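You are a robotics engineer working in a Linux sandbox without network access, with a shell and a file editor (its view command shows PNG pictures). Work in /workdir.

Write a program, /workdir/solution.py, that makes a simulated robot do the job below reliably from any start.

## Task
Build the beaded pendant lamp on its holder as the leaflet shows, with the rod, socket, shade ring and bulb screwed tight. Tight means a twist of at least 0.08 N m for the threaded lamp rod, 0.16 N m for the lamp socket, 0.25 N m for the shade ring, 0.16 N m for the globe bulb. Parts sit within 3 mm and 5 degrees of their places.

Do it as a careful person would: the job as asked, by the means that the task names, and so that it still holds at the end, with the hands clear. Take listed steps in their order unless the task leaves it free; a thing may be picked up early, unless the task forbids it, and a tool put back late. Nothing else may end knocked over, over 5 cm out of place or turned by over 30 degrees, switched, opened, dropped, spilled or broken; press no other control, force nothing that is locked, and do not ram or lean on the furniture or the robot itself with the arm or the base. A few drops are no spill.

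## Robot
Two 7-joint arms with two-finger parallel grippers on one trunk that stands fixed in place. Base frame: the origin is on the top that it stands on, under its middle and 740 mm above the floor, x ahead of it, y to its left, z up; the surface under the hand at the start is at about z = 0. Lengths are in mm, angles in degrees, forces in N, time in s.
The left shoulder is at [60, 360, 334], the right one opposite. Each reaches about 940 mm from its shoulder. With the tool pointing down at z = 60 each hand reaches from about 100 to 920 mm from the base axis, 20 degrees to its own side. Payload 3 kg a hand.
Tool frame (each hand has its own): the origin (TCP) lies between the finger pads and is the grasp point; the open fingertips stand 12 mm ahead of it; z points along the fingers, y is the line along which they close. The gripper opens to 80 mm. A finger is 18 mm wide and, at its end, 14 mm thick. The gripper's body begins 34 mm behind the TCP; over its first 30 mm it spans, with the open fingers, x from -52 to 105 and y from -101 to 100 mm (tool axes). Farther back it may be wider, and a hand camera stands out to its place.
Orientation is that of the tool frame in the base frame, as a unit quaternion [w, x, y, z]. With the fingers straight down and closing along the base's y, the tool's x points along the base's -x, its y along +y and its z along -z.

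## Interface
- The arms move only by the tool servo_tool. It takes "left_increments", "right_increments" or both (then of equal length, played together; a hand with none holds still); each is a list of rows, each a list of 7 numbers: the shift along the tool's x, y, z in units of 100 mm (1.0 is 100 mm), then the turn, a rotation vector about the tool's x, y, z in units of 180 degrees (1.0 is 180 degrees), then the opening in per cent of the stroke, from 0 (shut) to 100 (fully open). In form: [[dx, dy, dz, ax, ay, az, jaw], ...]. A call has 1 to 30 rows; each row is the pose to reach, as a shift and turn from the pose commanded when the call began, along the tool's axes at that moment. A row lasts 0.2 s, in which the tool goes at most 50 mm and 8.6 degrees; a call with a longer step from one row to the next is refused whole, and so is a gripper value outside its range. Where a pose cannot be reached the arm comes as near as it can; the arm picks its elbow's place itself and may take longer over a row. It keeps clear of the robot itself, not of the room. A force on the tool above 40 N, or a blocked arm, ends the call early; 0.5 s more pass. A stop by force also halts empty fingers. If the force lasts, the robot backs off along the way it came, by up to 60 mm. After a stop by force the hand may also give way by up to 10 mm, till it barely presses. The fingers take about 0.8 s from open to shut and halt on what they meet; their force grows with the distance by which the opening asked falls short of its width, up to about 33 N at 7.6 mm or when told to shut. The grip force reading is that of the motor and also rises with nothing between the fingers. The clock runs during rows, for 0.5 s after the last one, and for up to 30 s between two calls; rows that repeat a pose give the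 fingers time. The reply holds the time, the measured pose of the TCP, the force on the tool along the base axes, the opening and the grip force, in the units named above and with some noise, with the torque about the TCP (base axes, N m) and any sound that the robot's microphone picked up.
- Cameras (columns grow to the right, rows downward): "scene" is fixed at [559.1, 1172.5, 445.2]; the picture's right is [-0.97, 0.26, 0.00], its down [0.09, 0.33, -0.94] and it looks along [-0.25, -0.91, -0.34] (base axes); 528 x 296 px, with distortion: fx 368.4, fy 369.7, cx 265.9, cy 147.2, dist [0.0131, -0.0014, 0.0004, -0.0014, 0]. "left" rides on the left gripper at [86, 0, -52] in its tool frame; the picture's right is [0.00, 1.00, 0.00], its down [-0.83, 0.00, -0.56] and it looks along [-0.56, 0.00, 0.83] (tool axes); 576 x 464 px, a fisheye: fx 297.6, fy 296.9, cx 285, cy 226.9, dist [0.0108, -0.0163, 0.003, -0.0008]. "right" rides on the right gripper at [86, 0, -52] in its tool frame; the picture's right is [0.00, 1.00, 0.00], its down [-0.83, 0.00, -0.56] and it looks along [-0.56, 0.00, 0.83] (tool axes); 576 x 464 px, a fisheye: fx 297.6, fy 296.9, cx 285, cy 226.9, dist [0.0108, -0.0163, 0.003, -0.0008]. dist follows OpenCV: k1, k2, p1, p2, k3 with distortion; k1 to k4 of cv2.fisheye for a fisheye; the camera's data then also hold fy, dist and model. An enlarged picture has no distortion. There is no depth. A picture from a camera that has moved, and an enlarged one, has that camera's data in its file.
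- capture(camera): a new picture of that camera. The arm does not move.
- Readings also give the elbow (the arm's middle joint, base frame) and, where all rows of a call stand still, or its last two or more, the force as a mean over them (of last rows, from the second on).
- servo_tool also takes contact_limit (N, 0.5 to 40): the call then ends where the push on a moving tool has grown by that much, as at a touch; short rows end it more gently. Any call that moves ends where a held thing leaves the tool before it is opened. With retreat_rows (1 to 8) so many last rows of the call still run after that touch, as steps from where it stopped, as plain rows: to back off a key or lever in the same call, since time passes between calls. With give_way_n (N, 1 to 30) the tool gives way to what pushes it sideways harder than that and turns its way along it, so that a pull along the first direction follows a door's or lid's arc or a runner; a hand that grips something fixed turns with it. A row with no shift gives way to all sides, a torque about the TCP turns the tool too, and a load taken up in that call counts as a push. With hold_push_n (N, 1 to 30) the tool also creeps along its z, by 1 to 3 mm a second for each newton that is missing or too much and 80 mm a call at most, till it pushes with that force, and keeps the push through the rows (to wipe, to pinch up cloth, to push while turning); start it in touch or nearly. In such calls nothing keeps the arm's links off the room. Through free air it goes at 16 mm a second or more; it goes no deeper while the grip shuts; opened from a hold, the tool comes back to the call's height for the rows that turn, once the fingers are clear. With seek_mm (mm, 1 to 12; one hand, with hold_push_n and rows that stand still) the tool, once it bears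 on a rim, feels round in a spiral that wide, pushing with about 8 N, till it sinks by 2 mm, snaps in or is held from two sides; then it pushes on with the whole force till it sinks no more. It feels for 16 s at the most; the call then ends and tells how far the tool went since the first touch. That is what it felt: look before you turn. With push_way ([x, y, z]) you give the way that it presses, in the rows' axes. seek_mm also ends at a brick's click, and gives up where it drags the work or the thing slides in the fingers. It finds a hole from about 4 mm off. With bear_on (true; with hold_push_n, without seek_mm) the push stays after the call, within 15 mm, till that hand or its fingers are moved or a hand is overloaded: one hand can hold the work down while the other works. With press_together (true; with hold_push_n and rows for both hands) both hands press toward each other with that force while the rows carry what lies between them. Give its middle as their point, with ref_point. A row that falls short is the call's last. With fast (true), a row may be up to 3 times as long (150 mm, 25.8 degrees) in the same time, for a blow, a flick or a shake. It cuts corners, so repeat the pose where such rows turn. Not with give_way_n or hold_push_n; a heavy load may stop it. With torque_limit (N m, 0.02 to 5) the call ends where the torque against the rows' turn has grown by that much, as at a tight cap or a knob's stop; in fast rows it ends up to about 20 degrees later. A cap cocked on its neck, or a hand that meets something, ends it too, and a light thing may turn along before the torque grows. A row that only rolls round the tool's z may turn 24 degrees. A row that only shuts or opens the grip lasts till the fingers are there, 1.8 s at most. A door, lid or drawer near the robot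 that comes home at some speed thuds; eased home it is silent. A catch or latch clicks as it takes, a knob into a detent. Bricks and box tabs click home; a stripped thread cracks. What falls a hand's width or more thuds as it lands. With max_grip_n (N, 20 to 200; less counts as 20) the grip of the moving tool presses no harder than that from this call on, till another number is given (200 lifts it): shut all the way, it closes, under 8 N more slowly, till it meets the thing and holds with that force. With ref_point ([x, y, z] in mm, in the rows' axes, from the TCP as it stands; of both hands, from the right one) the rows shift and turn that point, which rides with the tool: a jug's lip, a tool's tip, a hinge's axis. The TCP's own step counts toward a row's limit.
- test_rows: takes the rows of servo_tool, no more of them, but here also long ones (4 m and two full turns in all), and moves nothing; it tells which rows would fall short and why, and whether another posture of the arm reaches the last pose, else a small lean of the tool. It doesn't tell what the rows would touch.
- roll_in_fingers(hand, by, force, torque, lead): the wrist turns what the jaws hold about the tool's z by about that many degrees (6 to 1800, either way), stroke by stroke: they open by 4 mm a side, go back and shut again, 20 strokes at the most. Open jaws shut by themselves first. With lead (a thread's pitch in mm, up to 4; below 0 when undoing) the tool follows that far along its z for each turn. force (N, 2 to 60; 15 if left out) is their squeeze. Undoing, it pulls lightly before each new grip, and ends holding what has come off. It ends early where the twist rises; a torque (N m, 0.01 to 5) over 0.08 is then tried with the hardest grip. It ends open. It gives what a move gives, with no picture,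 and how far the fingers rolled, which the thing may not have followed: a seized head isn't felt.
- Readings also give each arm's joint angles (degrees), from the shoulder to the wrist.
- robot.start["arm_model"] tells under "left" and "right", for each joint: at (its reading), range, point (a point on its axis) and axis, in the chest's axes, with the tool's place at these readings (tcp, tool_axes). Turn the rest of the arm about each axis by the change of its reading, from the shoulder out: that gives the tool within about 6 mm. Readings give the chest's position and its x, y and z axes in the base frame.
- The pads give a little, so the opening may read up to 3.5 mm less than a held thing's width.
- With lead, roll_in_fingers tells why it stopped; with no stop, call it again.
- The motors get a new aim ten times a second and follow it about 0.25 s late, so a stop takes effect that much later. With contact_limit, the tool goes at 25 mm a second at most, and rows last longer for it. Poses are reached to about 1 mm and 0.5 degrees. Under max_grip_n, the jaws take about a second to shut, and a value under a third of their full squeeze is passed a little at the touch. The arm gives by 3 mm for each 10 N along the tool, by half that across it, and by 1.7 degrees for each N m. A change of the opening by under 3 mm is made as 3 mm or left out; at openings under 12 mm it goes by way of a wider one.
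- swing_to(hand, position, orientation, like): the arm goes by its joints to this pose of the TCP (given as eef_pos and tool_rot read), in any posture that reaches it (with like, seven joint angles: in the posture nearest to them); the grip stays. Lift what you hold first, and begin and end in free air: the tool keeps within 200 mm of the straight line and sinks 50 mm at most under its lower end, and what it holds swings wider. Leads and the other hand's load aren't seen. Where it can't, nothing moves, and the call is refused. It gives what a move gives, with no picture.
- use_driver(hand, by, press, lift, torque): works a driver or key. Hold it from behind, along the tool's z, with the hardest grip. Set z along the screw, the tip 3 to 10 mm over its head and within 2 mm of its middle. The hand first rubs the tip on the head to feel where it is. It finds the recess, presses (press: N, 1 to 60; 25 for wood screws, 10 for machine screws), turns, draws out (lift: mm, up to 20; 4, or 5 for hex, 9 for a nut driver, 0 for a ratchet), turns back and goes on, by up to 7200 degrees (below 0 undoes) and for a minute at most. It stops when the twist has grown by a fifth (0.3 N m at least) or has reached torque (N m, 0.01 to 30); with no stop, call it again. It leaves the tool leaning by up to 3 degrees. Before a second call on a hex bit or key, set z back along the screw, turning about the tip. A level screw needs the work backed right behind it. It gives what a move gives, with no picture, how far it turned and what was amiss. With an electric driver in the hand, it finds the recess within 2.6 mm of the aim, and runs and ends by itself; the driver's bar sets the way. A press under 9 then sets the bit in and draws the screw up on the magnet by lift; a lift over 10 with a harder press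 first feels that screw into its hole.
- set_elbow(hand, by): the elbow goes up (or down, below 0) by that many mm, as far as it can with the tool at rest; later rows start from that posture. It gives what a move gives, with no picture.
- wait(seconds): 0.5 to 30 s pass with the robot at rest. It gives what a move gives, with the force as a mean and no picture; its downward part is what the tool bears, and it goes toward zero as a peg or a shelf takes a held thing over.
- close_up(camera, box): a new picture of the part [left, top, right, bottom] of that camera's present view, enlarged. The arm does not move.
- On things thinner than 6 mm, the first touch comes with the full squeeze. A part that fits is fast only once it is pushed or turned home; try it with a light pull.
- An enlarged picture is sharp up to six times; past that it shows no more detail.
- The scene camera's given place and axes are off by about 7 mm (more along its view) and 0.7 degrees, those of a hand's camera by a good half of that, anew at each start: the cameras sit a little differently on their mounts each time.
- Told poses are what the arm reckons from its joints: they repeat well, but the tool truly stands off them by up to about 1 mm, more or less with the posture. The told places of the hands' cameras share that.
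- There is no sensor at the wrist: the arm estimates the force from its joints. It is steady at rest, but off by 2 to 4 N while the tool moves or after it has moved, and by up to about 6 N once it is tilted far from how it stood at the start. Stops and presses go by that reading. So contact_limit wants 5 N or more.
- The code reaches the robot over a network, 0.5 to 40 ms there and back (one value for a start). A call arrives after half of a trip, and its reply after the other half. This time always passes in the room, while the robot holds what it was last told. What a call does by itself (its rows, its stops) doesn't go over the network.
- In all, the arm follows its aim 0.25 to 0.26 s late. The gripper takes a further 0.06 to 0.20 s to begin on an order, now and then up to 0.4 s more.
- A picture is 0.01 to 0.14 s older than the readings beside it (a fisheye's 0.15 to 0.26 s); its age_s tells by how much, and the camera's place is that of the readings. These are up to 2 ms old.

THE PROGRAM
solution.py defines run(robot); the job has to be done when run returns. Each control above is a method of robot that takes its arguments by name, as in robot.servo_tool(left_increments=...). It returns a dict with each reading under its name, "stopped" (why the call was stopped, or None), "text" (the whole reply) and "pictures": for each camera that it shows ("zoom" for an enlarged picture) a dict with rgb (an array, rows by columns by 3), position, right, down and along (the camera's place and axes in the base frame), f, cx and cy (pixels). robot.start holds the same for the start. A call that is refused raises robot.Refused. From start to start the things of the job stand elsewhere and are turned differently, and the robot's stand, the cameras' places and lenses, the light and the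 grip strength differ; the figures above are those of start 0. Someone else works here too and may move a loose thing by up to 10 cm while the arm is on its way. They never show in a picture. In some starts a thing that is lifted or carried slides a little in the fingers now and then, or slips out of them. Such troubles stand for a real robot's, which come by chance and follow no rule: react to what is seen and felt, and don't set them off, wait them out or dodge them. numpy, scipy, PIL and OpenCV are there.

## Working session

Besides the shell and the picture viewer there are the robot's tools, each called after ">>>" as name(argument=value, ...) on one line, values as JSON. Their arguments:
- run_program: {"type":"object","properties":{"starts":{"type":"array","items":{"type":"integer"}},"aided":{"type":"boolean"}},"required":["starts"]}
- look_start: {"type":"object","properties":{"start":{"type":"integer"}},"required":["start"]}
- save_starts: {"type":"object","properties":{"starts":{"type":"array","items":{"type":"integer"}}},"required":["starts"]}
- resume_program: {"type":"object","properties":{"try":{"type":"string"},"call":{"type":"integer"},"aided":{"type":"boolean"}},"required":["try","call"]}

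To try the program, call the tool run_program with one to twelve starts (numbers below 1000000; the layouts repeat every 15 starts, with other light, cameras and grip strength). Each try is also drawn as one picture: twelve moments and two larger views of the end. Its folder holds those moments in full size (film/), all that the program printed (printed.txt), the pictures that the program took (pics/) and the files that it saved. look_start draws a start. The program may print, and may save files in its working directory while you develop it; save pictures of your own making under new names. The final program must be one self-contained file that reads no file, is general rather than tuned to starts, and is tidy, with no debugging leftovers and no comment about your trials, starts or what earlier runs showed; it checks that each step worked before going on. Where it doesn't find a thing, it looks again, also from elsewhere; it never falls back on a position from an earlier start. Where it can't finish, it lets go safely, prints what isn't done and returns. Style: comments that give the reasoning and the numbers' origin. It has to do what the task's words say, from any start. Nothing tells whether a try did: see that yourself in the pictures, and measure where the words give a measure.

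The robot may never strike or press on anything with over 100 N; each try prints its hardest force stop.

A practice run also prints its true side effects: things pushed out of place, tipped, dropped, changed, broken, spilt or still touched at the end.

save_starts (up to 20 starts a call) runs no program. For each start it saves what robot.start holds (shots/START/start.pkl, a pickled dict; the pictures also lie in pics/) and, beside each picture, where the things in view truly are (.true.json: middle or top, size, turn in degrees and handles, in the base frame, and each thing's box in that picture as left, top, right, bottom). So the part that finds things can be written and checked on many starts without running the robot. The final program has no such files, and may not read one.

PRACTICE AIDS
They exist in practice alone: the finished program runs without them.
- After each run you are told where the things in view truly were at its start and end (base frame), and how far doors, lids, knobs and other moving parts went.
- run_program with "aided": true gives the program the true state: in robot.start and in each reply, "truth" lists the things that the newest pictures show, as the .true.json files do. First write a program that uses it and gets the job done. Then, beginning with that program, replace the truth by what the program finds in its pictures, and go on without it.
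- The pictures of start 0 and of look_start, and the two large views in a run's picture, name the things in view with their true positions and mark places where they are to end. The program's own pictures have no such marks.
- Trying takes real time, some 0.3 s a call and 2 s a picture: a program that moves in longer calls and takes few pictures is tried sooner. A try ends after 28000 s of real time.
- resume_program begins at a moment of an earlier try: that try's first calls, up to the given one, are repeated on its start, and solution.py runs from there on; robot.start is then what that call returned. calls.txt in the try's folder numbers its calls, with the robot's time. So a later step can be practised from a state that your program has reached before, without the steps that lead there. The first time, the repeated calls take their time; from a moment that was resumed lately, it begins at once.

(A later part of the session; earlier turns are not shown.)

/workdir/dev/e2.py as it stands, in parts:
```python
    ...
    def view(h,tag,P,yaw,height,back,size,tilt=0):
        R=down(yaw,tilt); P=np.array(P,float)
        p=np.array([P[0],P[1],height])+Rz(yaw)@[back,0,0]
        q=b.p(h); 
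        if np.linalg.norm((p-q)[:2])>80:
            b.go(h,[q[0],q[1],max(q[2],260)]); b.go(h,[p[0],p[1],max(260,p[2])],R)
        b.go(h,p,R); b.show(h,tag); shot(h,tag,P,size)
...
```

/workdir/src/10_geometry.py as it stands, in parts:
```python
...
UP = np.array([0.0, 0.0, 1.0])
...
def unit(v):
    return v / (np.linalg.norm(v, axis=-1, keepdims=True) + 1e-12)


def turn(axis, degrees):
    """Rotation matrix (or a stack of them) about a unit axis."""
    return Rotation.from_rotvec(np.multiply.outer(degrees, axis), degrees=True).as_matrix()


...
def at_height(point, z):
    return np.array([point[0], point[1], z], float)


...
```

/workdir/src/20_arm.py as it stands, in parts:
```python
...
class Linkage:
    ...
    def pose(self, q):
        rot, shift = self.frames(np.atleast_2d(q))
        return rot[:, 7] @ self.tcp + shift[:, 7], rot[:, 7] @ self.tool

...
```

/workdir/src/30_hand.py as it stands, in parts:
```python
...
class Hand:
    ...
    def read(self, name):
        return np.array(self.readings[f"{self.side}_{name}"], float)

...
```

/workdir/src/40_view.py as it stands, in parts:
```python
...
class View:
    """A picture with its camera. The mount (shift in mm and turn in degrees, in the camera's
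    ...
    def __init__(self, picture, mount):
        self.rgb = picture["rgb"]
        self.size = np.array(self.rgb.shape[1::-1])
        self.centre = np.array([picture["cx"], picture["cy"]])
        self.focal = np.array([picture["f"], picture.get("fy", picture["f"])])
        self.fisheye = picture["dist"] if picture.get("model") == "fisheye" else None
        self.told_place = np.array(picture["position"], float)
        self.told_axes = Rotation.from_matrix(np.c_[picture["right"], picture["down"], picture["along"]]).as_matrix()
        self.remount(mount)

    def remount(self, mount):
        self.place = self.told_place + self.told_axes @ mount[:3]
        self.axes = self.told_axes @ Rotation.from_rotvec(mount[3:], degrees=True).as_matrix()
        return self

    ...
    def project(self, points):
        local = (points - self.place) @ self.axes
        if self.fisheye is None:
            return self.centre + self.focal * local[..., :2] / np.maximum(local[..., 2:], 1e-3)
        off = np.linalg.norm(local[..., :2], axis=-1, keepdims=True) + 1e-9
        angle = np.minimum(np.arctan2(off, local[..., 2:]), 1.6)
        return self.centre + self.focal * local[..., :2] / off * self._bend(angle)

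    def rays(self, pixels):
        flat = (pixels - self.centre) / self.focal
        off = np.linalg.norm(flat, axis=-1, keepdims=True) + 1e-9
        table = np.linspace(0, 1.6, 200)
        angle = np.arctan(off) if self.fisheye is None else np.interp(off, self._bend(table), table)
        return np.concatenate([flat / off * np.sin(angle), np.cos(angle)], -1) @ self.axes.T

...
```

View /workdir/tmp/a.png

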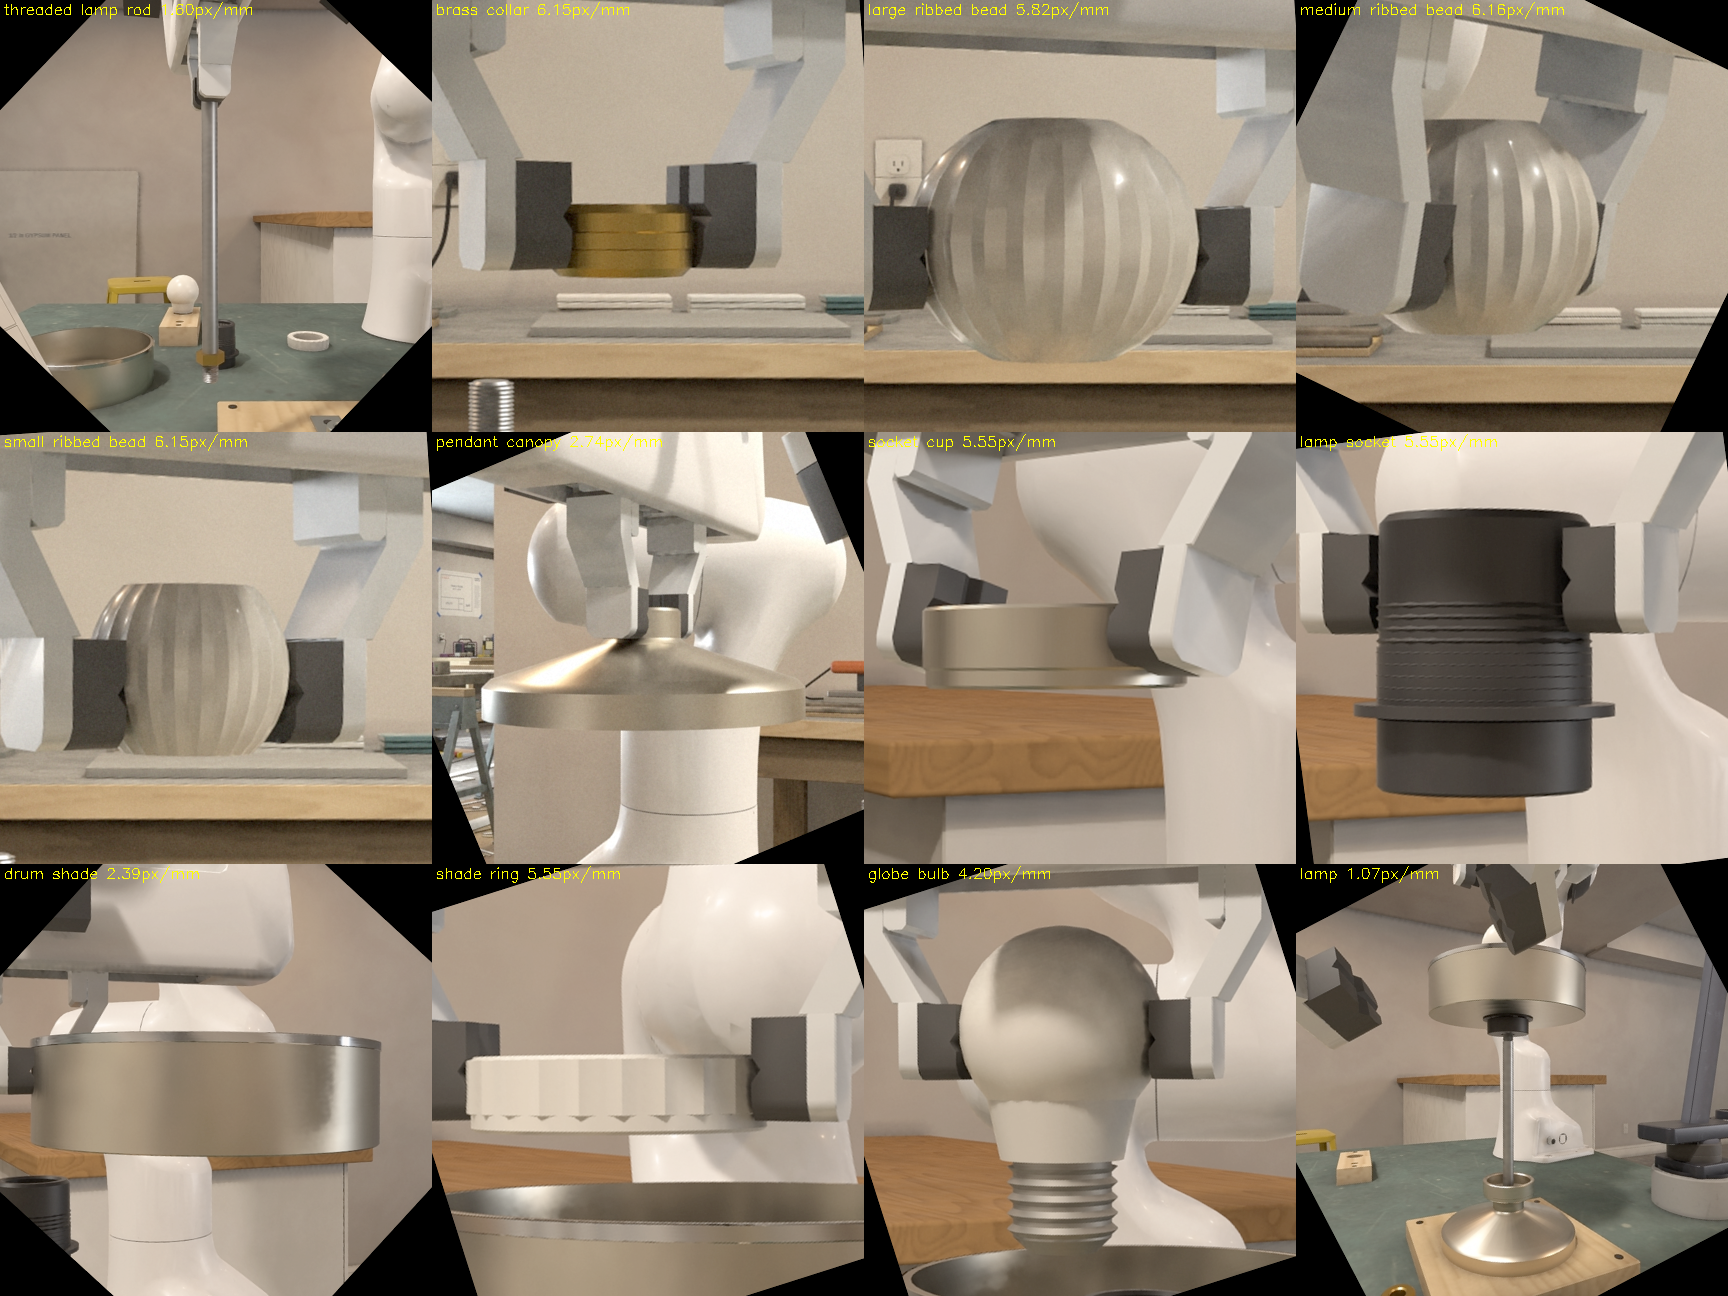

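```bash
cd /workdir; cat > src/35_parts.py <<'E'


# ---------------------------------------------------------------- the parts

class Lathe:
    """A turned shape, given by its half section: (radius, height) corners, anticlockwise."""

    ANGLES = np.linspace(0, 2 * np.pi, 73)
    CELL = 0.25

    def __init__(self, section):
        self.corners = corners = np.array(section, float)
        self.radius, self.height = corners.max(0)
        sides = np.roll(corners, -1, 0) - corners
        normals = unit(sides[:, ::-1] * [1, -1])
        before = np.roll(normals, 1, 0)
        sharp = np.sum(normals * before, 1) < 0.85          # bends of over 30 degrees show as rims
        self.rims = corners[sharp & (corners[:, 0] > 0)]
        first = np.where(sharp[:, None], normals, unit(normals + before))
        last = np.where(np.roll(sharp, -1)[:, None], normals, np.roll(first, -1, 0))
        counts = np.clip(np.linalg.norm(sides, axis=1) / 1.5, 2, 20).astype(int)
        self.skin = np.concatenate([np.linspace([*c, *a], [*(c + s), *b], n)       # r, z and their normal
                                    for c, s, a, b, n in zip(corners, sides, first, last, counts)])
        filled = np.zeros(np.int32(corners.max(0)[::-1] / self.CELL) + 9, np.uint8)
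        cv2.fillPoly(filled, [np.int32(corners / self.CELL + [0, 4])], 1)
        self.filled = cv2.erode(filled, np.ones((3, 3))) > 0

    def outline(self, pose, eye):
        """Points on the rims and the silhouette that are seen from eye, and the edges' directions."""
        foot, axis = pose
        ahead = unit(np.cross(np.cross(axis, eye - foot + 1e-6), axis))
        frame = np.c_[ahead, np.cross(axis, ahead), axis]
        eye = (eye - foot) @ frame
        out = np.c_[np.cos(self.ANGLES), np.sin(self.ANGLES), 0 * self.ANGLES]

        def spun(rz):
            return rz[:, 0, None, None] * out + rz[:, 1, None, None] * UP

        points, along = [spun(self.rims).reshape(-1, 3)], [np.tile(np.cross(UP, out), (len(self.rims), 1))]
        skin = np.dstack([spun(self.skin[:, :2]), spun(self.skin[:, 2:])])
        facing = np.sum((eye - skin[..., :3]) * skin[..., 3:], 2)
        for a, b in ((np.s_[:-1], np.s_[1:]), (np.s_[:, :-1], np.s_[:, 1:])):
            flips = (facing[a] * facing[b] < 0) & (np.abs(skin[a] - skin[b])[..., :3].max(2) > 1e-3)
            share = (facing[a][flips] / (facing[a] - facing[b])[flips])[:, None]
            edge = skin[a][flips] * (1 - share) + skin[b][flips] * share
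            points.append(edge[:, :3])
            along.append(unit(np.cross(edge[:, 3:], eye - edge[:, :3])))
        points, along = np.concatenate(points), np.concatenate(along)
        # A point is hidden if the way from it to the eye leads through the body.
        way = points[:, None] + unit(eye - points)[:, None] * np.geomspace(0.8, 2.5 * self.radius, 60)[:, None]
        r = np.minimum(np.hypot(way[..., 0], way[..., 1]) / self.CELL, self.filled.shape[1] - 1)
        z = np.clip(way[..., 2] / self.CELL + 4, 0, self.filled.shape[0] - 1)
        seen = ~self.filled[z.astype(int), r.astype(int)].any(1)
        return points[seen] @ frame.T + foot, along[seen] @ frame.T


def bead(radius, height):
    """An ellipsoid with flat ends 10.5 mm in radius and a chamfered bore."""
    end = np.arccos(10.5 / radius)
    belly = [(radius * np.cos(a), height / 2 * (1 + np.sin(a) / np.sin(end))) for a in np.linspace(-end, end, 11)]
    return [(5.6, 1.1), (6.7, 0), *belly, (6.7, height), (5.6, height - 1.1)]


GLOBE = [(24 * np.cos(a), 52.5 + 24 * np.sin(a)) for a in np.radians(np.linspace(-45, 90, 12))]
SHAPES = {k: Lathe(v) for k, v in {
    "threaded lamp rod": [(0, 0), (4, 0), (5, 1), (5, 9), (8.3, 9), (8.3, 16), (5, 16), (5, 193), (4, 194), (0, 194)],
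    "pendant canopy": [(5.6, 27), (57, 10), (57, 0), (60, 0), (60, 11), (13.5, 28.5), (13.5, 39), (12.5, 40), (6.6, 40), (5.6, 39)],
    "brass collar": [(5.5, 1.1), (6.6, 0), (10.6, 0), (11.9, 1.3), (11.9, 10.7), (10.6, 12), (6.6, 12), (5.5, 10.9)],
    "large ribbed bead": bead(24.7, 42), "medium ribbed bead": bead(20.3, 35), "small ribbed bead": bead(16.3, 28),
    "socket cup": [(5.7, 0), (23.4, 0), (23.4, 14), (19.8, 14), (19.8, 3.5), (5.7, 3.5)],
    "lamp socket": [(5, 0), (19, 0), (19, 13), (23.3, 13), (23.3, 15), (19, 15), (18.7, 46.5), (17.2, 48), (14.5, 48), (13.4, 47), (13.4, 26), (5, 26)],
    "drum shade": [(19.2, 0), (70, 0), (70, 40), (66.6, 40), (66.6, 3.2), (19.2, 3.2)],
    "shade ring": [(19.2, 0), (26, 0), (26, 13), (19.2, 13)],
    "globe bulb": [(0, 0), (9, 0), (12.6, 3), (12.6, 21), (14.7, 21), *GLOBE],
}.items()}
E
cat >> src/40_view.py <<'E'

    def edges(self, blur):
        """The picture's structure tensor at that blur in pixels: two channels for the edges'
        doubled direction and one for their strength. Logarithms make it alike in any light."""
        blur = round(1.25 ** round(np.log(max(blur, 1)) / np.log(1.25)), 2)
        if blur not in self._edges:
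            smooth = cv2.GaussianBlur(np.log(self.rgb.astype(np.float32) + 12), (0, 0), blur)
            x, y = (cv2.Sobel(smooth, -1, *order, scale=blur / 8) for order in ((1, 0), (0, 1)))
            mix = np.ones((1, 3)) / 3
            self._edges[blur] = cv2.merge([cv2.transform(c, mix) for c in (x * x - y * y, 2 * x * y, x * x + y * y)])
        return self._edges[blur]

    def trace(self, points, along):
        """An outline in the picture: the indices of the points kept, their pixels and normals."""
        pixels = self.project(points)
        normals = unit(self.project(points + 0.1 * along) - pixels)[:, ::-1] * [1, -1]
        cells = np.round(pixels / max(2.0, self.scale(points.mean(0)) * 0.7)) @ [1, 9999]
        kept = np.unique(cells, return_index=True)[1]           # where points crowd, one stands for all
        return kept, pixels[kept], normals[kept]


def sample(image, pixels):
    pixels = np.atleast_3d(pixels) if pixels.ndim == 3 else pixels[None]
    return cv2.remap(image, pixels.astype(np.float32), None, cv2.INTER_LINEAR)


FAINT = 0.02 ** 2       # edge strength that counts half: a step of about 5 % in brightness


def doubled(normals):
    return np.c_[normals[:, 0] ** 2 - normals[:, 1] ** 2, 2 * normals[:, 0] * normals[:, 1]]


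def agreement(view, outline, blur):
    """How well the picture's edges follow an outline: near 1 on true edges, 0 by chance."""
    _, pixels, normals = view.trace(*outline)
    edges = sample(view.edges(blur * view.scale(outline[0].mean(0))), pixels)[0]
    return np.mean(np.sum(edges[:, :2] * doubled(normals), 1) / (edges[:, 2] + FAINT))


def slide(view, outline, reach, blur):
    """Shift an outline over the picture by up to reach mm. Gives the best agreement, and the
    ray on which the outline's middle then lies."""
    middle = outline[0].mean(0)
    scale = view.scale(middle)
    step = max(1, int(blur * scale))
    edges = view.edges(blur * scale)[::step, ::step]
    field = edges[..., :2] / (edges[..., 2:] + FAINT)
    _, pixels, normals = view.trace(*outline)
    span = int(reach * scale / step) + 1
    cells = np.round(pixels / step).astype(int) + span
    field = np.pad(field, ((2 * span,) * 2, (2 * span,) * 2, (0, 0)))
    total = np.zeros((2 * span + 1, 2 * span + 1, 2), np.float32)
    for (x, y), weight in zip(cells, doubled(normals).astype(np.float32)):
        if 0 <= x < field.shape[1] - 2 * span and 0 <= y < field.shape[0] - 2 * span:
            total += field[y:y + 2 * span + 1, x:x + 2 * span + 1] * weight
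    total = total.sum(2) / len(cells)
    best = np.array(np.unravel_index(total.argmax(), total.shape)[::-1])
    return total.max(), view.rays(view.project(middle) + (best - span) * step)


def pair_up(view, outline, reach):
    """For an outline's points, the nearest edges within reach mm. Gives a function that tells,
    for those points in a new place, how many mm they miss these edges by, weighted."""
    scale = view.scale(outline[0].mean(0))
    kept, pixels, normals = view.trace(*outline)
    offsets = np.linspace(-1, 1, 17) * max(reach * scale, 2.5)
    edges = sample(view.edges(reach * scale / 4), pixels[:, None] + offsets[:, None] * normals[:, None])
    across = np.maximum(np.sum(edges[..., :2] * doubled(normals)[:, None], 2), 0)
    strength = np.sqrt(across)
    left, mid, right = strength[:, :-2], strength[:, 1:-1], strength[:, 2:]
    merit = (mid > left) * (mid >= right) * np.sqrt(mid) * np.exp(-np.linspace(-1, 1, 15) ** 2)
    pick = np.arange(len(kept)), merit.argmax(1)
    finer = (left - right)[pick] / np.minimum(2 * (left - 2 * mid + right)[pick], -1e-9)
    found = pixels + normals * (offsets[1:-1][pick[1]] + np.clip(finer, -1, 1) * (offsets[1] - offsets[0]))[:, None]
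    weight = (merit[pick] > 0) * (across / (edges[..., 2] + FAINT))[:, 1:-1][pick]
    return lambda points: weight * np.sum((view.project(points[kept]) - found) * normals, 1) / scale


def solve(misses, start, spread, tolerance):
    """Robust Gauss-Newton steps on misses(x), with x kept near 0 by its spread. Misses beyond
    the tolerance fade out; as neighbours err alike, all of them weigh as much as 30 would."""
    x = np.array(start, float)
    miss = misses(x)
    slope = np.array([misses(x + 0.05 * row) - miss for row in np.eye(len(x))]).T / 0.05
    change = np.zeros(len(x))
    for _ in range(8):
        weight = 30 / len(miss) / 0.15 ** 2 / (1 + ((miss + slope @ change) / tolerance) ** 2) ** 2
        firm = np.diag(np.array(spread, float) ** -2)
        change = -np.linalg.solve(slope.T * weight @ slope + firm, slope.T * weight @ miss + firm @ x)
    return x + change


Pose = namedtuple("Pose", "foot axis")


def fit(views, shape, pose, spread):
    """Lay a shape's outline on the pictures' edges. The spread says how far it may be from
    the given pose: sideways and in height (mm), and in tilt (degrees)."""
    middle = pose.foot + pose.axis * shape.height / 2
    across = np.linalg.svd(pose.axis[None])[2][1:]

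    def moved(x):
        rotation = Rotation.from_rotvec(x[3:] @ across, degrees=True).as_matrix()
        return rotation, middle + x[:3] - rotation @ middle

    x, found = np.zeros(5), pose
    for reach in (3.0, 2.0, 1.2, 0.8, 0.6):
        rotation, shift = moved(x)
        outlines = [shape.outline(found, view.place) for view in views]
        pairs = [(pair_up(view, outline, reach), (outline[0] - shift) @ rotation) for view, outline in zip(views, outlines)]

        def misses(x):
            rotation, shift = moved(x)
            return np.concatenate([miss(points @ rotation.T + shift) for miss, points in pairs])

        x = solve(misses, x, np.array(spread)[[0, 0, 1, 2, 2]], reach / 2)
        rotation, shift = moved(x)
        found = Pose(rotation @ pose.foot + shift, rotation @ pose.axis)
    return found
E
sed -i 's/^        self.remount(mount)$/        self._edges = {}\n        self.remount(mount)/' src/40_view.py
cat > dev/v.py <<'E'
import pickle,glob,sys,time
exec(''.join(open(f).read() for f in sorted(glob.glob('/workdir/src/[1234]*.py'))))
np.set_printoptions(precision=2,suppress=True,linewidth=200)
def draw(v,outline,im=None,col=(0,0,255)):
    im=np.ascontiguousarray((255*(v.rgb[...,::-1]/255.)**0.75).astype(np.uint8)) if im is None else im
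    for p in v.trace(*outline)[1]: cv2.circle(im,tuple((p*8).astype(int).tolist()),8,col,-1,cv2.LINE_AA,3)
    return im
def mosaic(ims,cols,w,f='tmp/a.png'):
    ims=[cv2.resize(i,(w,w*i.shape[0]//i.shape[1]),interpolation=cv2.INTER_AREA) for i in ims]; h=max(i.shape[0] for i in ims); ims=[np.pad(i,((0,h-i.shape[0]),(0,0),(0,0))) for i in ims]
    while len(ims)%cols: ims.append(ims[0]*0)
    cv2.imwrite(f,np.vstack([np.hstack(ims[i:i+cols]) for i in range(0,len(ims),cols)]))
def tool(d):
    st=d['st']; return np.array(st[d['side']+'_eef_pos']),Rotation.from_quat(np.roll(st[d['side']+'_tool_rot'],-1)).as_matrix()
E
cat > dev/t1.py <<'E'
exec(open('dev/v.py').read())
D=pickle.load(open('tmp/data28.pkl','rb')); ims=[]
for d in D:
    if d['tag']!=sys.argv[1]: continue
    v=View(d['zoom'],np.zeros(6)); S=SHAPES[d['name']]; P=d['P']; pose=Pose(P-UP*S.height/2,UP); t0=time.time()
    o=S.outline(pose,v.place); s,ray=slide(v,o,10,0.8); m=o[0].mean(0); sh=v.place+ray*np.linalg.norm(m-v.place)-m
    p=fit([v],S,Pose(pose.foot+sh,UP),(8,8,1)); o=S.outline(p,v.place)
    print(d['name'],d['side'],len(o[0]),round(s,2),p.foot-pose.foot,p.axis,round(agreement(v,o,0.35),2),round(time.time()-t0,2))
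    ims.append(draw(v,o))
mosaic(ims[:12],4,450)
E
python dev/t1.py held
```

```text
threaded lamp rod right 305 0.41 [-8.47  4.93 -2.32] [-0.   -0.02  1.  ] 0.37 0.12
brass collar left 337 0.66 [3.04 5.58 4.49] [ 0. -0.  1.] 0.73 0.1
large ribbed bead left 217 0.54 [3.35 5.2  4.29] [-0.01  0.    1.  ] 0.6 0.07
brass collar left 337 0.55 [5.84 2.58 4.29] [0. 0. 1.] 0.75 0.08
medium ribbed bead left 263 0.59 [ 1.99 -5.43  4.07] [ 0.01 -0.01  1.  ] 0.77 0.07
brass collar left 337 0.58 [ 4.65 -2.56  3.19] [-0.  0.  1.] 0.78 0.08
small ribbed bead left 281 0.61 [1.   6.84 6.02] [0.   0.01 1.  ] 0.73 0.08
pendant canopy left 393 0.4 [ 5.4  -3.34  5.7 ] [ 0.01 -0.    1.  ] 0.5 0.09
socket cup right 250 0.38 [-1.56 -5.78 -7.28] [ 0.02 -0.    1.  ] 0.39 0.08
lamp socket right 441 0.5 [-0.87 -8.25 -5.02] [0.01 0.03 1.  ] 0.44 0.08
drum shade right 329 0.32 [ 4.57 -1.4  -9.92] [ 0.   -0.01  1.  ] 0.59 0.04
shade ring right 213 0.39 [-4.59 -6.36 -3.25] [-0. -0.  1.] 0.31 0.07
globe bulb right 280 0.43 [ 0.5  -5.24 -2.54] [-0.02 -0.01  1.  ] 0.48 0.07
```

View /workdir/tmp/a.png

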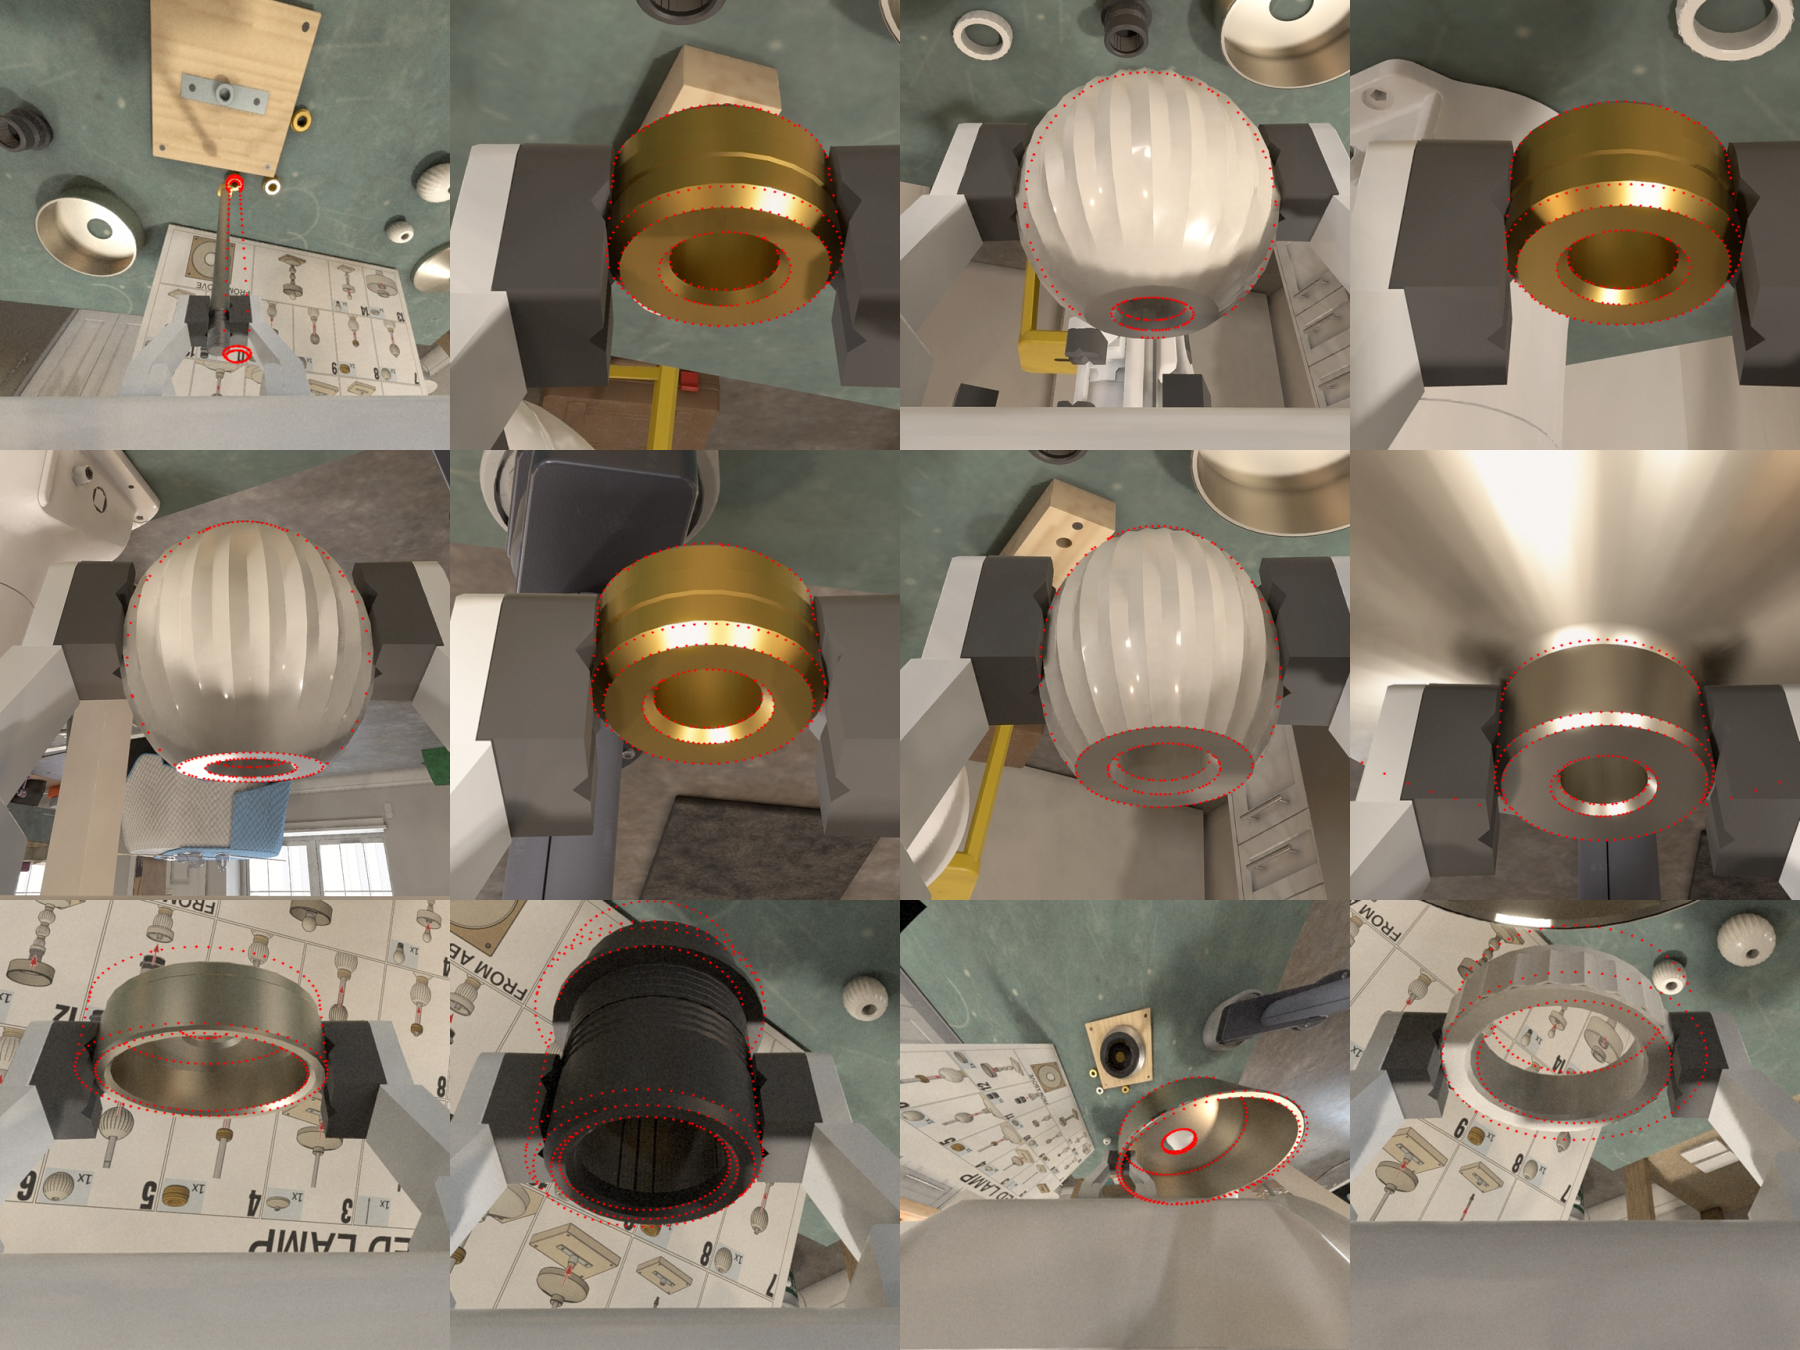

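```bash
cd /workdir; cat > src/45_holder.py <<'E'


BUSH = Lathe([(5.2, 21), (10, 21), (10, 33.8), (9.2, 34.8), (6.1, 34.9), (5.2, 33.7)])


def holder_outline(eye):
    """Board, strap, screw heads and bush, in the holder's own axes (x along the strap)."""
    points, along = ([part] for part in BUSH.outline(Pose(np.zeros(3), UP), eye))
    for corner in ([80, 80, 18], [49, 11, 21]):
        corners = np.array([[1, 1, 1], [-1, 1, 1], [-1, -1, 1], [1, -1, 1]]) * corner
        for a, b in zip(corners, np.roll(corners, 1, 0)):
            points.append(np.linspace(a, b, int(np.abs(b - a).max() / 4))[1:-1])
            along.append(np.tile(unit(b - a), (len(points[-1]), 1)))
    out = turn(UP, np.arange(0, 360, 20.0))[..., 0]
    for screw in [(x, y, 18.5) for x in (-68, 68) for y in (-68, 68)] + [(-36, 0, 21.5), (36, 0, 21.5)]:
        points.append(screw + 3.6 * out)
        along.append(np.cross(UP, out))
    return np.concatenate(points), np.concatenate(along)


def calibrate(views, place, yaw):
    """Find how the hand cameras sit, and the holder's place and yaw, so that all views of it
    agree. views holds a list for each hand."""
    def unpack(x):
        for mount, own in zip(x[4:].reshape(-1, 6), views):
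            for view in own:
                view.remount(mount)
        return turn(UP, yaw + x[3]), place + x[:3]

    x = np.zeros(4 + 6 * len(views))
    spread = [10, 10, 0.3, 5] + [3, 3, 7, 0.4, 0.4, 0.4] * len(views)      # the cameras' stated errors
    for reach in (10, 10, 6, 4, 2.5, 1.5, 1, 1):
        axes, origin = unpack(x)
        pairs = []
        for view in sum(views, []):
            points, along = holder_outline((view.place - origin) @ axes)
            pairs.append((pair_up(view, (points @ axes.T + origin, along @ axes.T), reach), points))

        def misses(x):
            axes, origin = unpack(x)
            return np.concatenate([miss(points @ axes.T + origin) for miss, points in pairs])

        x = solve(misses, x, spread, reach / 2)
    axes, origin = unpack(x)
    return origin, yaw + x[3], x[4:].reshape(-1, 6), [np.sqrt(np.mean(miss(points @ axes.T + origin)**2)).round(2) for miss, points in pairs]
E
cat > dev/t2.py <<'E'
exec(open('dev/v.py').read())
D=pickle.load(open('tmp/data28.pkl','rb')); ims=[]
C=[[d for d in D if d['tag']=='cal' and d['side']==s] for s in ('left','right')]
print([[round(np.degrees(np.arctan2(*tool(d)[1][1::-1,0]))) for d in c] for c in C])
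def go(sel,key):
    V=[[View(c[i][key],np.zeros(6)) for i in s if i<len(c)] for c,s in zip(C,sel)]; t0=time.time()
    r=calibrate(V,np.array([272,12,0.]),88); print(key,sel,r[0],round(r[1],2),r[2].ravel(),np.array(r[3]),round(time.time()-t0,1)); return V,r
go([(0,1,3),(0,1,3)],'zoom');go([(0,2),(0,2)],'zoom');go([(1,3),(1,4)],'zoom');go([(0,1),(0,1)],'zoom');go([(0,1,3),(0,1,3)],'full');go([range(6)]*2,'full')
V,r=go([range(6)]*2,'zoom'); np.save('tmp/mount28.npy',r[2])
for v in (V[0][0],V[1][1]):
    A=turn(UP,r[1]); p,a=holder_outline((v.place-r[0])@A); ims.append(draw(v,(p@A.T+r[0],a@A.T)))
mosaic(ims,2,800)
E
python dev/t2.py
```

```text
[[175, -125, -55, -5, 55, 125], [-175, -125, -65, 5, 55, 125]]
zoom [(0, 1, 3), (0, 1, 3)] [270.07  16.15  -0.04] 89.96 [-3.49  0.84  4.84  0.05 -0.21 -0.01  4.46  5.62 -8.77  0.1   0.25  0.01] [0.35 0.39 0.33 0.37 0.39 0.71] 0.5
zoom [(0, 2), (0, 2)] [269.75  16.07  -0.04] 89.95 [-3.61  0.15  4.92 -0.09 -0.15  0.04  4.02  4.93 -9.41  0.09  0.35  0.07] [0.41 0.34 0.49 0.43] 0.3
zoom [(1, 3), (1, 4)] [269.69  16.03  -0.02] 89.97 [-3.38  1.22  4.72  0.16 -0.2  -0.01  4.26  3.69 -8.67 -0.21  0.35  0.07] [0.36 0.44 0.41 0.46] 0.3
zoom [(0, 1), (0, 1)] [269.81  16.08  -0.04] 89.98 [-3.23  0.54  4.64  0.03 -0.26 -0.07  4.8   5.44 -8.94  0.11  0.19 -0.03] [0.34 0.38 0.35 0.38] 0.3
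full [(0, 1, 3), (0, 1, 3)] [269.9   16.15  -0.03] 89.92 [-3.2   1.1   4.94  0.05 -0.21  0.01  4.79  4.64 -8.95 -0.12  0.27 -0.03] [0.51 0.44 0.41 0.47 0.44 0.7 ] 0.4
full [range(0, 6), range(0, 6)] [269.75  16.22  -0.03] 89.94 [-3.51  0.95  5.18 -0.02 -0.15  0.02  4.45  4.49 -9.15 -0.07  0.38  0.07] [0.58 0.49 0.41 0.42 0.43 0.5  0.52 0.55 0.51 0.52 0.44 0.51] 0.8
zoom [range(0, 6), range(0, 6)] [269.76  16.19  -0.03] 89.97 [-3.66  0.8   5.11  0.01 -0.18  0.01  4.17  4.19 -9.15 -0.08  0.36  0.07] [0.47 0.44 0.36 0.32 0.37 0.5  0.51 0.5  0.45 0.5  0.47 0.47] 0.9
```

View /workdir/tmp/a.png

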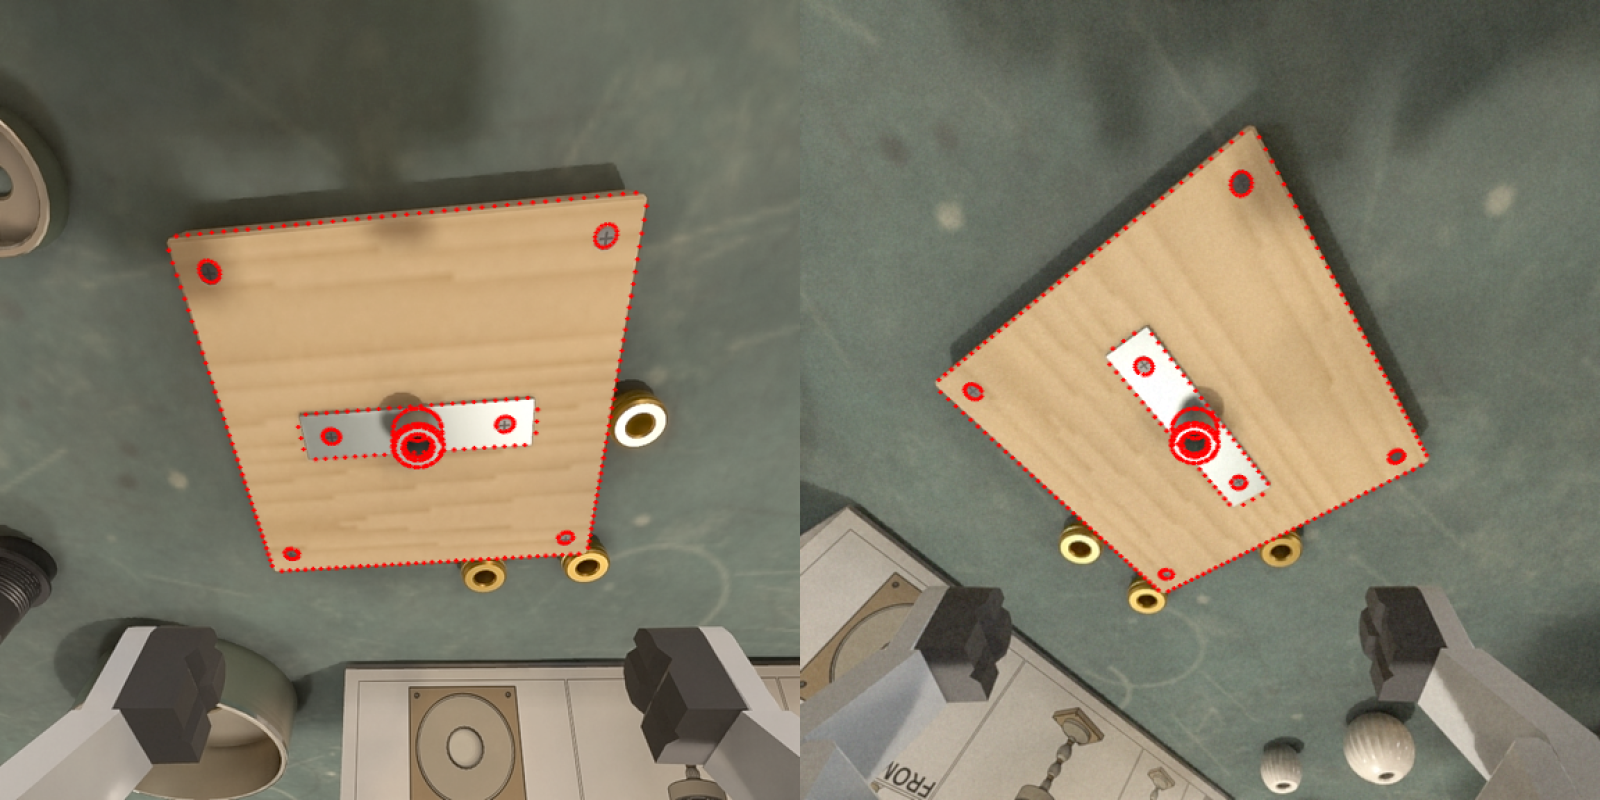

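```bash
cd /workdir; sed -i 's/\[49, 11, 21\]/[48, 11, 21]/' src/45_holder.py; cat > dev/t1.py <<'E'
exec(open('dev/v.py').read())
D=pickle.load(open('tmp/data28.pkl','rb')); ims=[]; M=dict(zip(('left','right'),np.load('tmp/mount28.npy')))
TIP=Lathe([(0,0),(5,0),(5,19),(4,20),(0,20)]); TIP.rims=TIP.rims[1:]
tag=sys.argv[1]
for d in D:
    if d['tag']!=tag: continue
    v=View(d['zoom'],M[d['side']]); S=SHAPES.get(d['name']); P=d['P']; T,A=tool(d); sp=(8,8,1) if tag in('held','side') else (8,1,0.1)
    if tag=='target':
        S,z=(BUSH,0) if 'rod' in d['name'] else (TIP,196) if P[2]<230 else (SHAPES['lamp socket'],204); pose=Pose(at_height(P,z),UP)
    elif tag=='cal': S=BUSH; pose=Pose(at_height(P,0),UP); sp=(8,0.1,0.1)
    else: pose=Pose(P-UP*S.height/2,UP)
    t0=time.time()
    o=S.outline(pose,v.place); s,ray=slide(v,o,6,0.8); m=o[0].mean(0); sh=v.place+ray*(np.linalg.norm(m-v.place) if tag in('held','side') else (m-v.place)[2]/ray[2])-m
    p=fit([v],S,Pose(pose.foot+sh,UP),sp); o=S.outline(p,v.place)
    print(d['name'],d['side'],len(o[0]),round(s,2),A.T@(p.foot-T) if tag in('held',) else p.foot,A.T@(p.foot-pose.foot),p.axis,round(agreement(v,o,0.35),2),round(time.time()-t0,2))
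    ims.append(draw(v,o))
mosaic(ims[-12:],4,450)
E
for t in cal target last held; do echo $t; python dev/t1.py $t; done
```

```text
cal
holder left 365 0.78 [270.26  15.82  -0.01] [-0.13  1.54  0.01] [-0. -0.  1.] 0.83 0.07
holder left 365 0.69 [270.08  16.83   0.  ] [-2.12  1.38  0.  ] [-0.  0.  1.] 0.77 0.04
holder left 365 0.71 [269.74  16.42  -0.01] [-1.88 -1.    0.02] [-0.  0.  1.] 0.73 0.04
holder left 365 0.7 [269.85  16.06  -0.  ] [-0.3  -1.74  0.  ] [-0.  0.  1.] 0.7 0.04
holder left 365 0.6 [270.11  16.25   0.  ] [ 1.66 -1.02 -0.  ] [-0.  0.  1.] 0.63 0.04
holder left 365 0.61 [270.57  16.16  -0.  ] [1.2  1.53 0.01] [-0. -0.  1.] 0.67 0.04
holder right 367 0.83 [269.41  15.85  -0.02] [0.46 1.59 0.02] [ 0. -0.  1.] 0.84 0.03
holder right 365 0.74 [269.49  16.32  -0.  ] [-1.37  1.58  0.01] [-0.  0.  1.] 0.79 0.03
holder right 365 0.69 [269.09  16.21  -0.01] [-2.12  0.01  0.01] [0. 0. 1.] 0.7 0.03
holder right 365 0.69 [269.26  16.    -0.  ] [-0.59 -1.76  0.  ] [-0.  0.  1.] 0.69 0.03
holder right 365 0.65 [269.14  16.25  -0.  ] [ 1.11 -1.82 -0.  ] [0. 0. 1.] 0.62 0.03
holder right 367 0.69 [268.96  15.72  -0.  ] [ 1.76 -0.03  0.01] [-0. -0.  1.] 0.74 0.03
target
threaded lamp rod right 365 0.78 [269.91  16.35   1.04] [-0.27  2.04 -1.03] [-0. -0.  1.] 0.85 0.09
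brass collar left 148 0.7 [270.94  16.26 193.76] [1.51 1.56 2.24] [0. 0. 1.] 0.88 0.06
large ribbed bead left 148 0.74 [270.62  16.1  194.11] [1.48 1.21 1.88] [0. 0. 1.] 0.89 0.06
brass collar left 146 0.76 [270.56  15.58 194.52] [1.41 0.09 1.47] [0. 0. 1.] 0.83 0.06
medium ribbed bead left 146 0.49 [269.69  18.07 196.16] [-2.15 -3.1   0.24] [-0.  0.  1.] 0.44 0.06
brass collar left 146 0.8 [269.85  15.8  196.18] [ 0.11 -1.51 -0.17] [-0.  0.  1.] 0.77 0.06
small ribbed bead left 148 0.86 [270.8   16.07 195.35] [1.13 1.58 0.65] [0. 0. 1.] 0.89 0.06
pendant canopy left 146 0.77 [270.26  15.8  193.99] [ 0.26 -1.5   2.01] [0. 0. 1.] 0.82 0.05
socket cup right 148 0.69 [270.16  15.6  195.92] [-0.55  1.17  0.23] [-0. -0.  1.] 0.65 0.05
lamp socket right 146 0.63 [269.01  15.67 196.24] [-0.12  1.69 -0.24] [-0.  0.  1.] 0.78 0.07
drum shade right 587 0.87 [269.59  15.52 203.57] [-1.13  0.62  0.42] [-0. -0.  1.] 0.73 0.07
shade ring right 539 0.85 [269.52  15.42 203.54] [-0.55  1.09  0.46] [ 0. -0.  1.] 0.81 0.07
globe bulb right 575 0.88 [269.22  15.71 203.7 ] [-0.57  1.5   0.3 ] [-0. -0.  1.] 0.76 0.07
last
threaded lamp rod right 324 0.61 [ 399.21 -315.38   12.09] [-1.23 -0.99  1.92] [-0.  0.  1.] 0.63 0.04
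brass collar left 378 0.75 [280.36 111.52   0.18] [ 0.52  0.36 -0.18] [-0. -0.  1.] 0.84 0.07
large ribbed bead left 251 0.86 [317.56 320.95   1.92] [ 1.04 -0.36 -1.92] [-0.  0.  1.] 0.78 0.06
brass collar left 378 0.77 [365.1   99.22   0.52] [ 0.21 -0.11 -0.52] [ 0. -0.  1.] 0.87 0.07
medium ribbed bead left 295 0.77 [180.61 452.45   2.5 ] [ 1.7  -0.07 -2.84] [0. 0. 1.] 0.72 0.06
brass collar left 378 0.8 [368.87  45.47   0.86] [-0.13 -0.47 -0.86] [-0. -0.  1.] 0.86 0.07
small ribbed bead left 323 0.96 [399.01 320.45   2.71] [ 1.23  1.27 -2.71] [-0. -0.  1.] 0.93 0.08
pendant canopy left 458 0.55 [461.19 464.36   1.6 ] [ 1.37 -0.06 -1.61] [-0. -0.  1.] 0.58 0.07
socket cup right 345 0.72 [ 168.01 -122.6    -0.01] [-1.02 -0.9   0.28] [ 0. -0.  1.] 0.7 0.06
lamp socket right 520 0.78 [ 346.73 -211.91   -0.11] [0.27 1.09 0.11] [-0. -0.  1.] 0.83 0.07
drum shade right 339 0.69 [ 483.6  -155.08    0.96] [ 1.13  0.84 -0.96] [-0. -0.  1.] 0.75 0.03
shade ring right 219 0.92 [ 229.58 -285.07    0.46] [ 0.93 -1.74 -0.45] [0. 0. 1.] 0.72 0.06
globe bulb right 234 0.7 [ 398.8  -370.68    6.46] [ 1.78 -0.07 -0.71] [-0.  0.  1.] 0.63 0.06
held
threaded lamp rod right 307 0.46 [ -1.8    1.22 183.25] [-2.62  1.81  1.95] [ 0.01 -0.01  1.  ] 0.51 0.04
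brass collar left 337 0.66 [ 0.6   1.02 12.9 ] [ 0.71  0.81 -0.7 ] [ 0. -0.  1.] 0.74 0.08
large ribbed bead left 219 0.75 [ 2.86  0.44 19.85] [ 3.27 -0.29 -1.45] [0.01 0.01 1.  ] 0.73 0.06
brass collar left 337 0.62 [ 0.07  0.33 13.28] [ 0.91  0.61 -0.53] [0. 0. 1.] 0.76 0.08
medium ribbed bead left 263 0.72 [ 3.38 -0.55 15.85] [ 0.91 -0.36 -1.28] [ 0.01 -0.01  1.  ] 0.77 0.07
brass collar left 337 0.64 [ 0.61 -0.49 13.78] [ 0.61 -0.65  0.58] [-0. -0.  1.] 0.78 0.08
small ribbed bead left 281 0.69 [ 1.79  0.63 12.06] [ 1.87  0.32 -2.24] [0.   0.01 1.  ] 0.73 0.07
pendant canopy left 393 0.39 [ 2.27 -0.91 39.31] [ 2.07 -0.71 -1.99] [ 0.   -0.01  1.  ] 0.49 0.08
socket cup right 250 0.54 [ 1.85  0.54 16.82] [-1.85  0.89  1.87] [ 0.01 -0.01  1.  ] 0.57 0.06
lamp socket right 447 0.74 [-1.28  0.82 39.18] [-0.96  0.75 -0.52] [-0.01 -0.01  1.  ] 0.75 0.09
drum shade right 329 0.64 [ 2.24 67.86 31.06] [ 2.29 -0.55  0.55] [-0. -0.  1.] 0.74 0.03
shade ring right 211 0.58 [-1.73  1.05 13.83] [-1.89  0.5   0.63] [-0.01 -0.03  1.  ] 0.48 0.06
globe bulb right 282 0.7 [-0.89  1.29 52.78] [-0.14  1.15  0.53] [-0.01 -0.03  1.  ] 0.81 0.05
```

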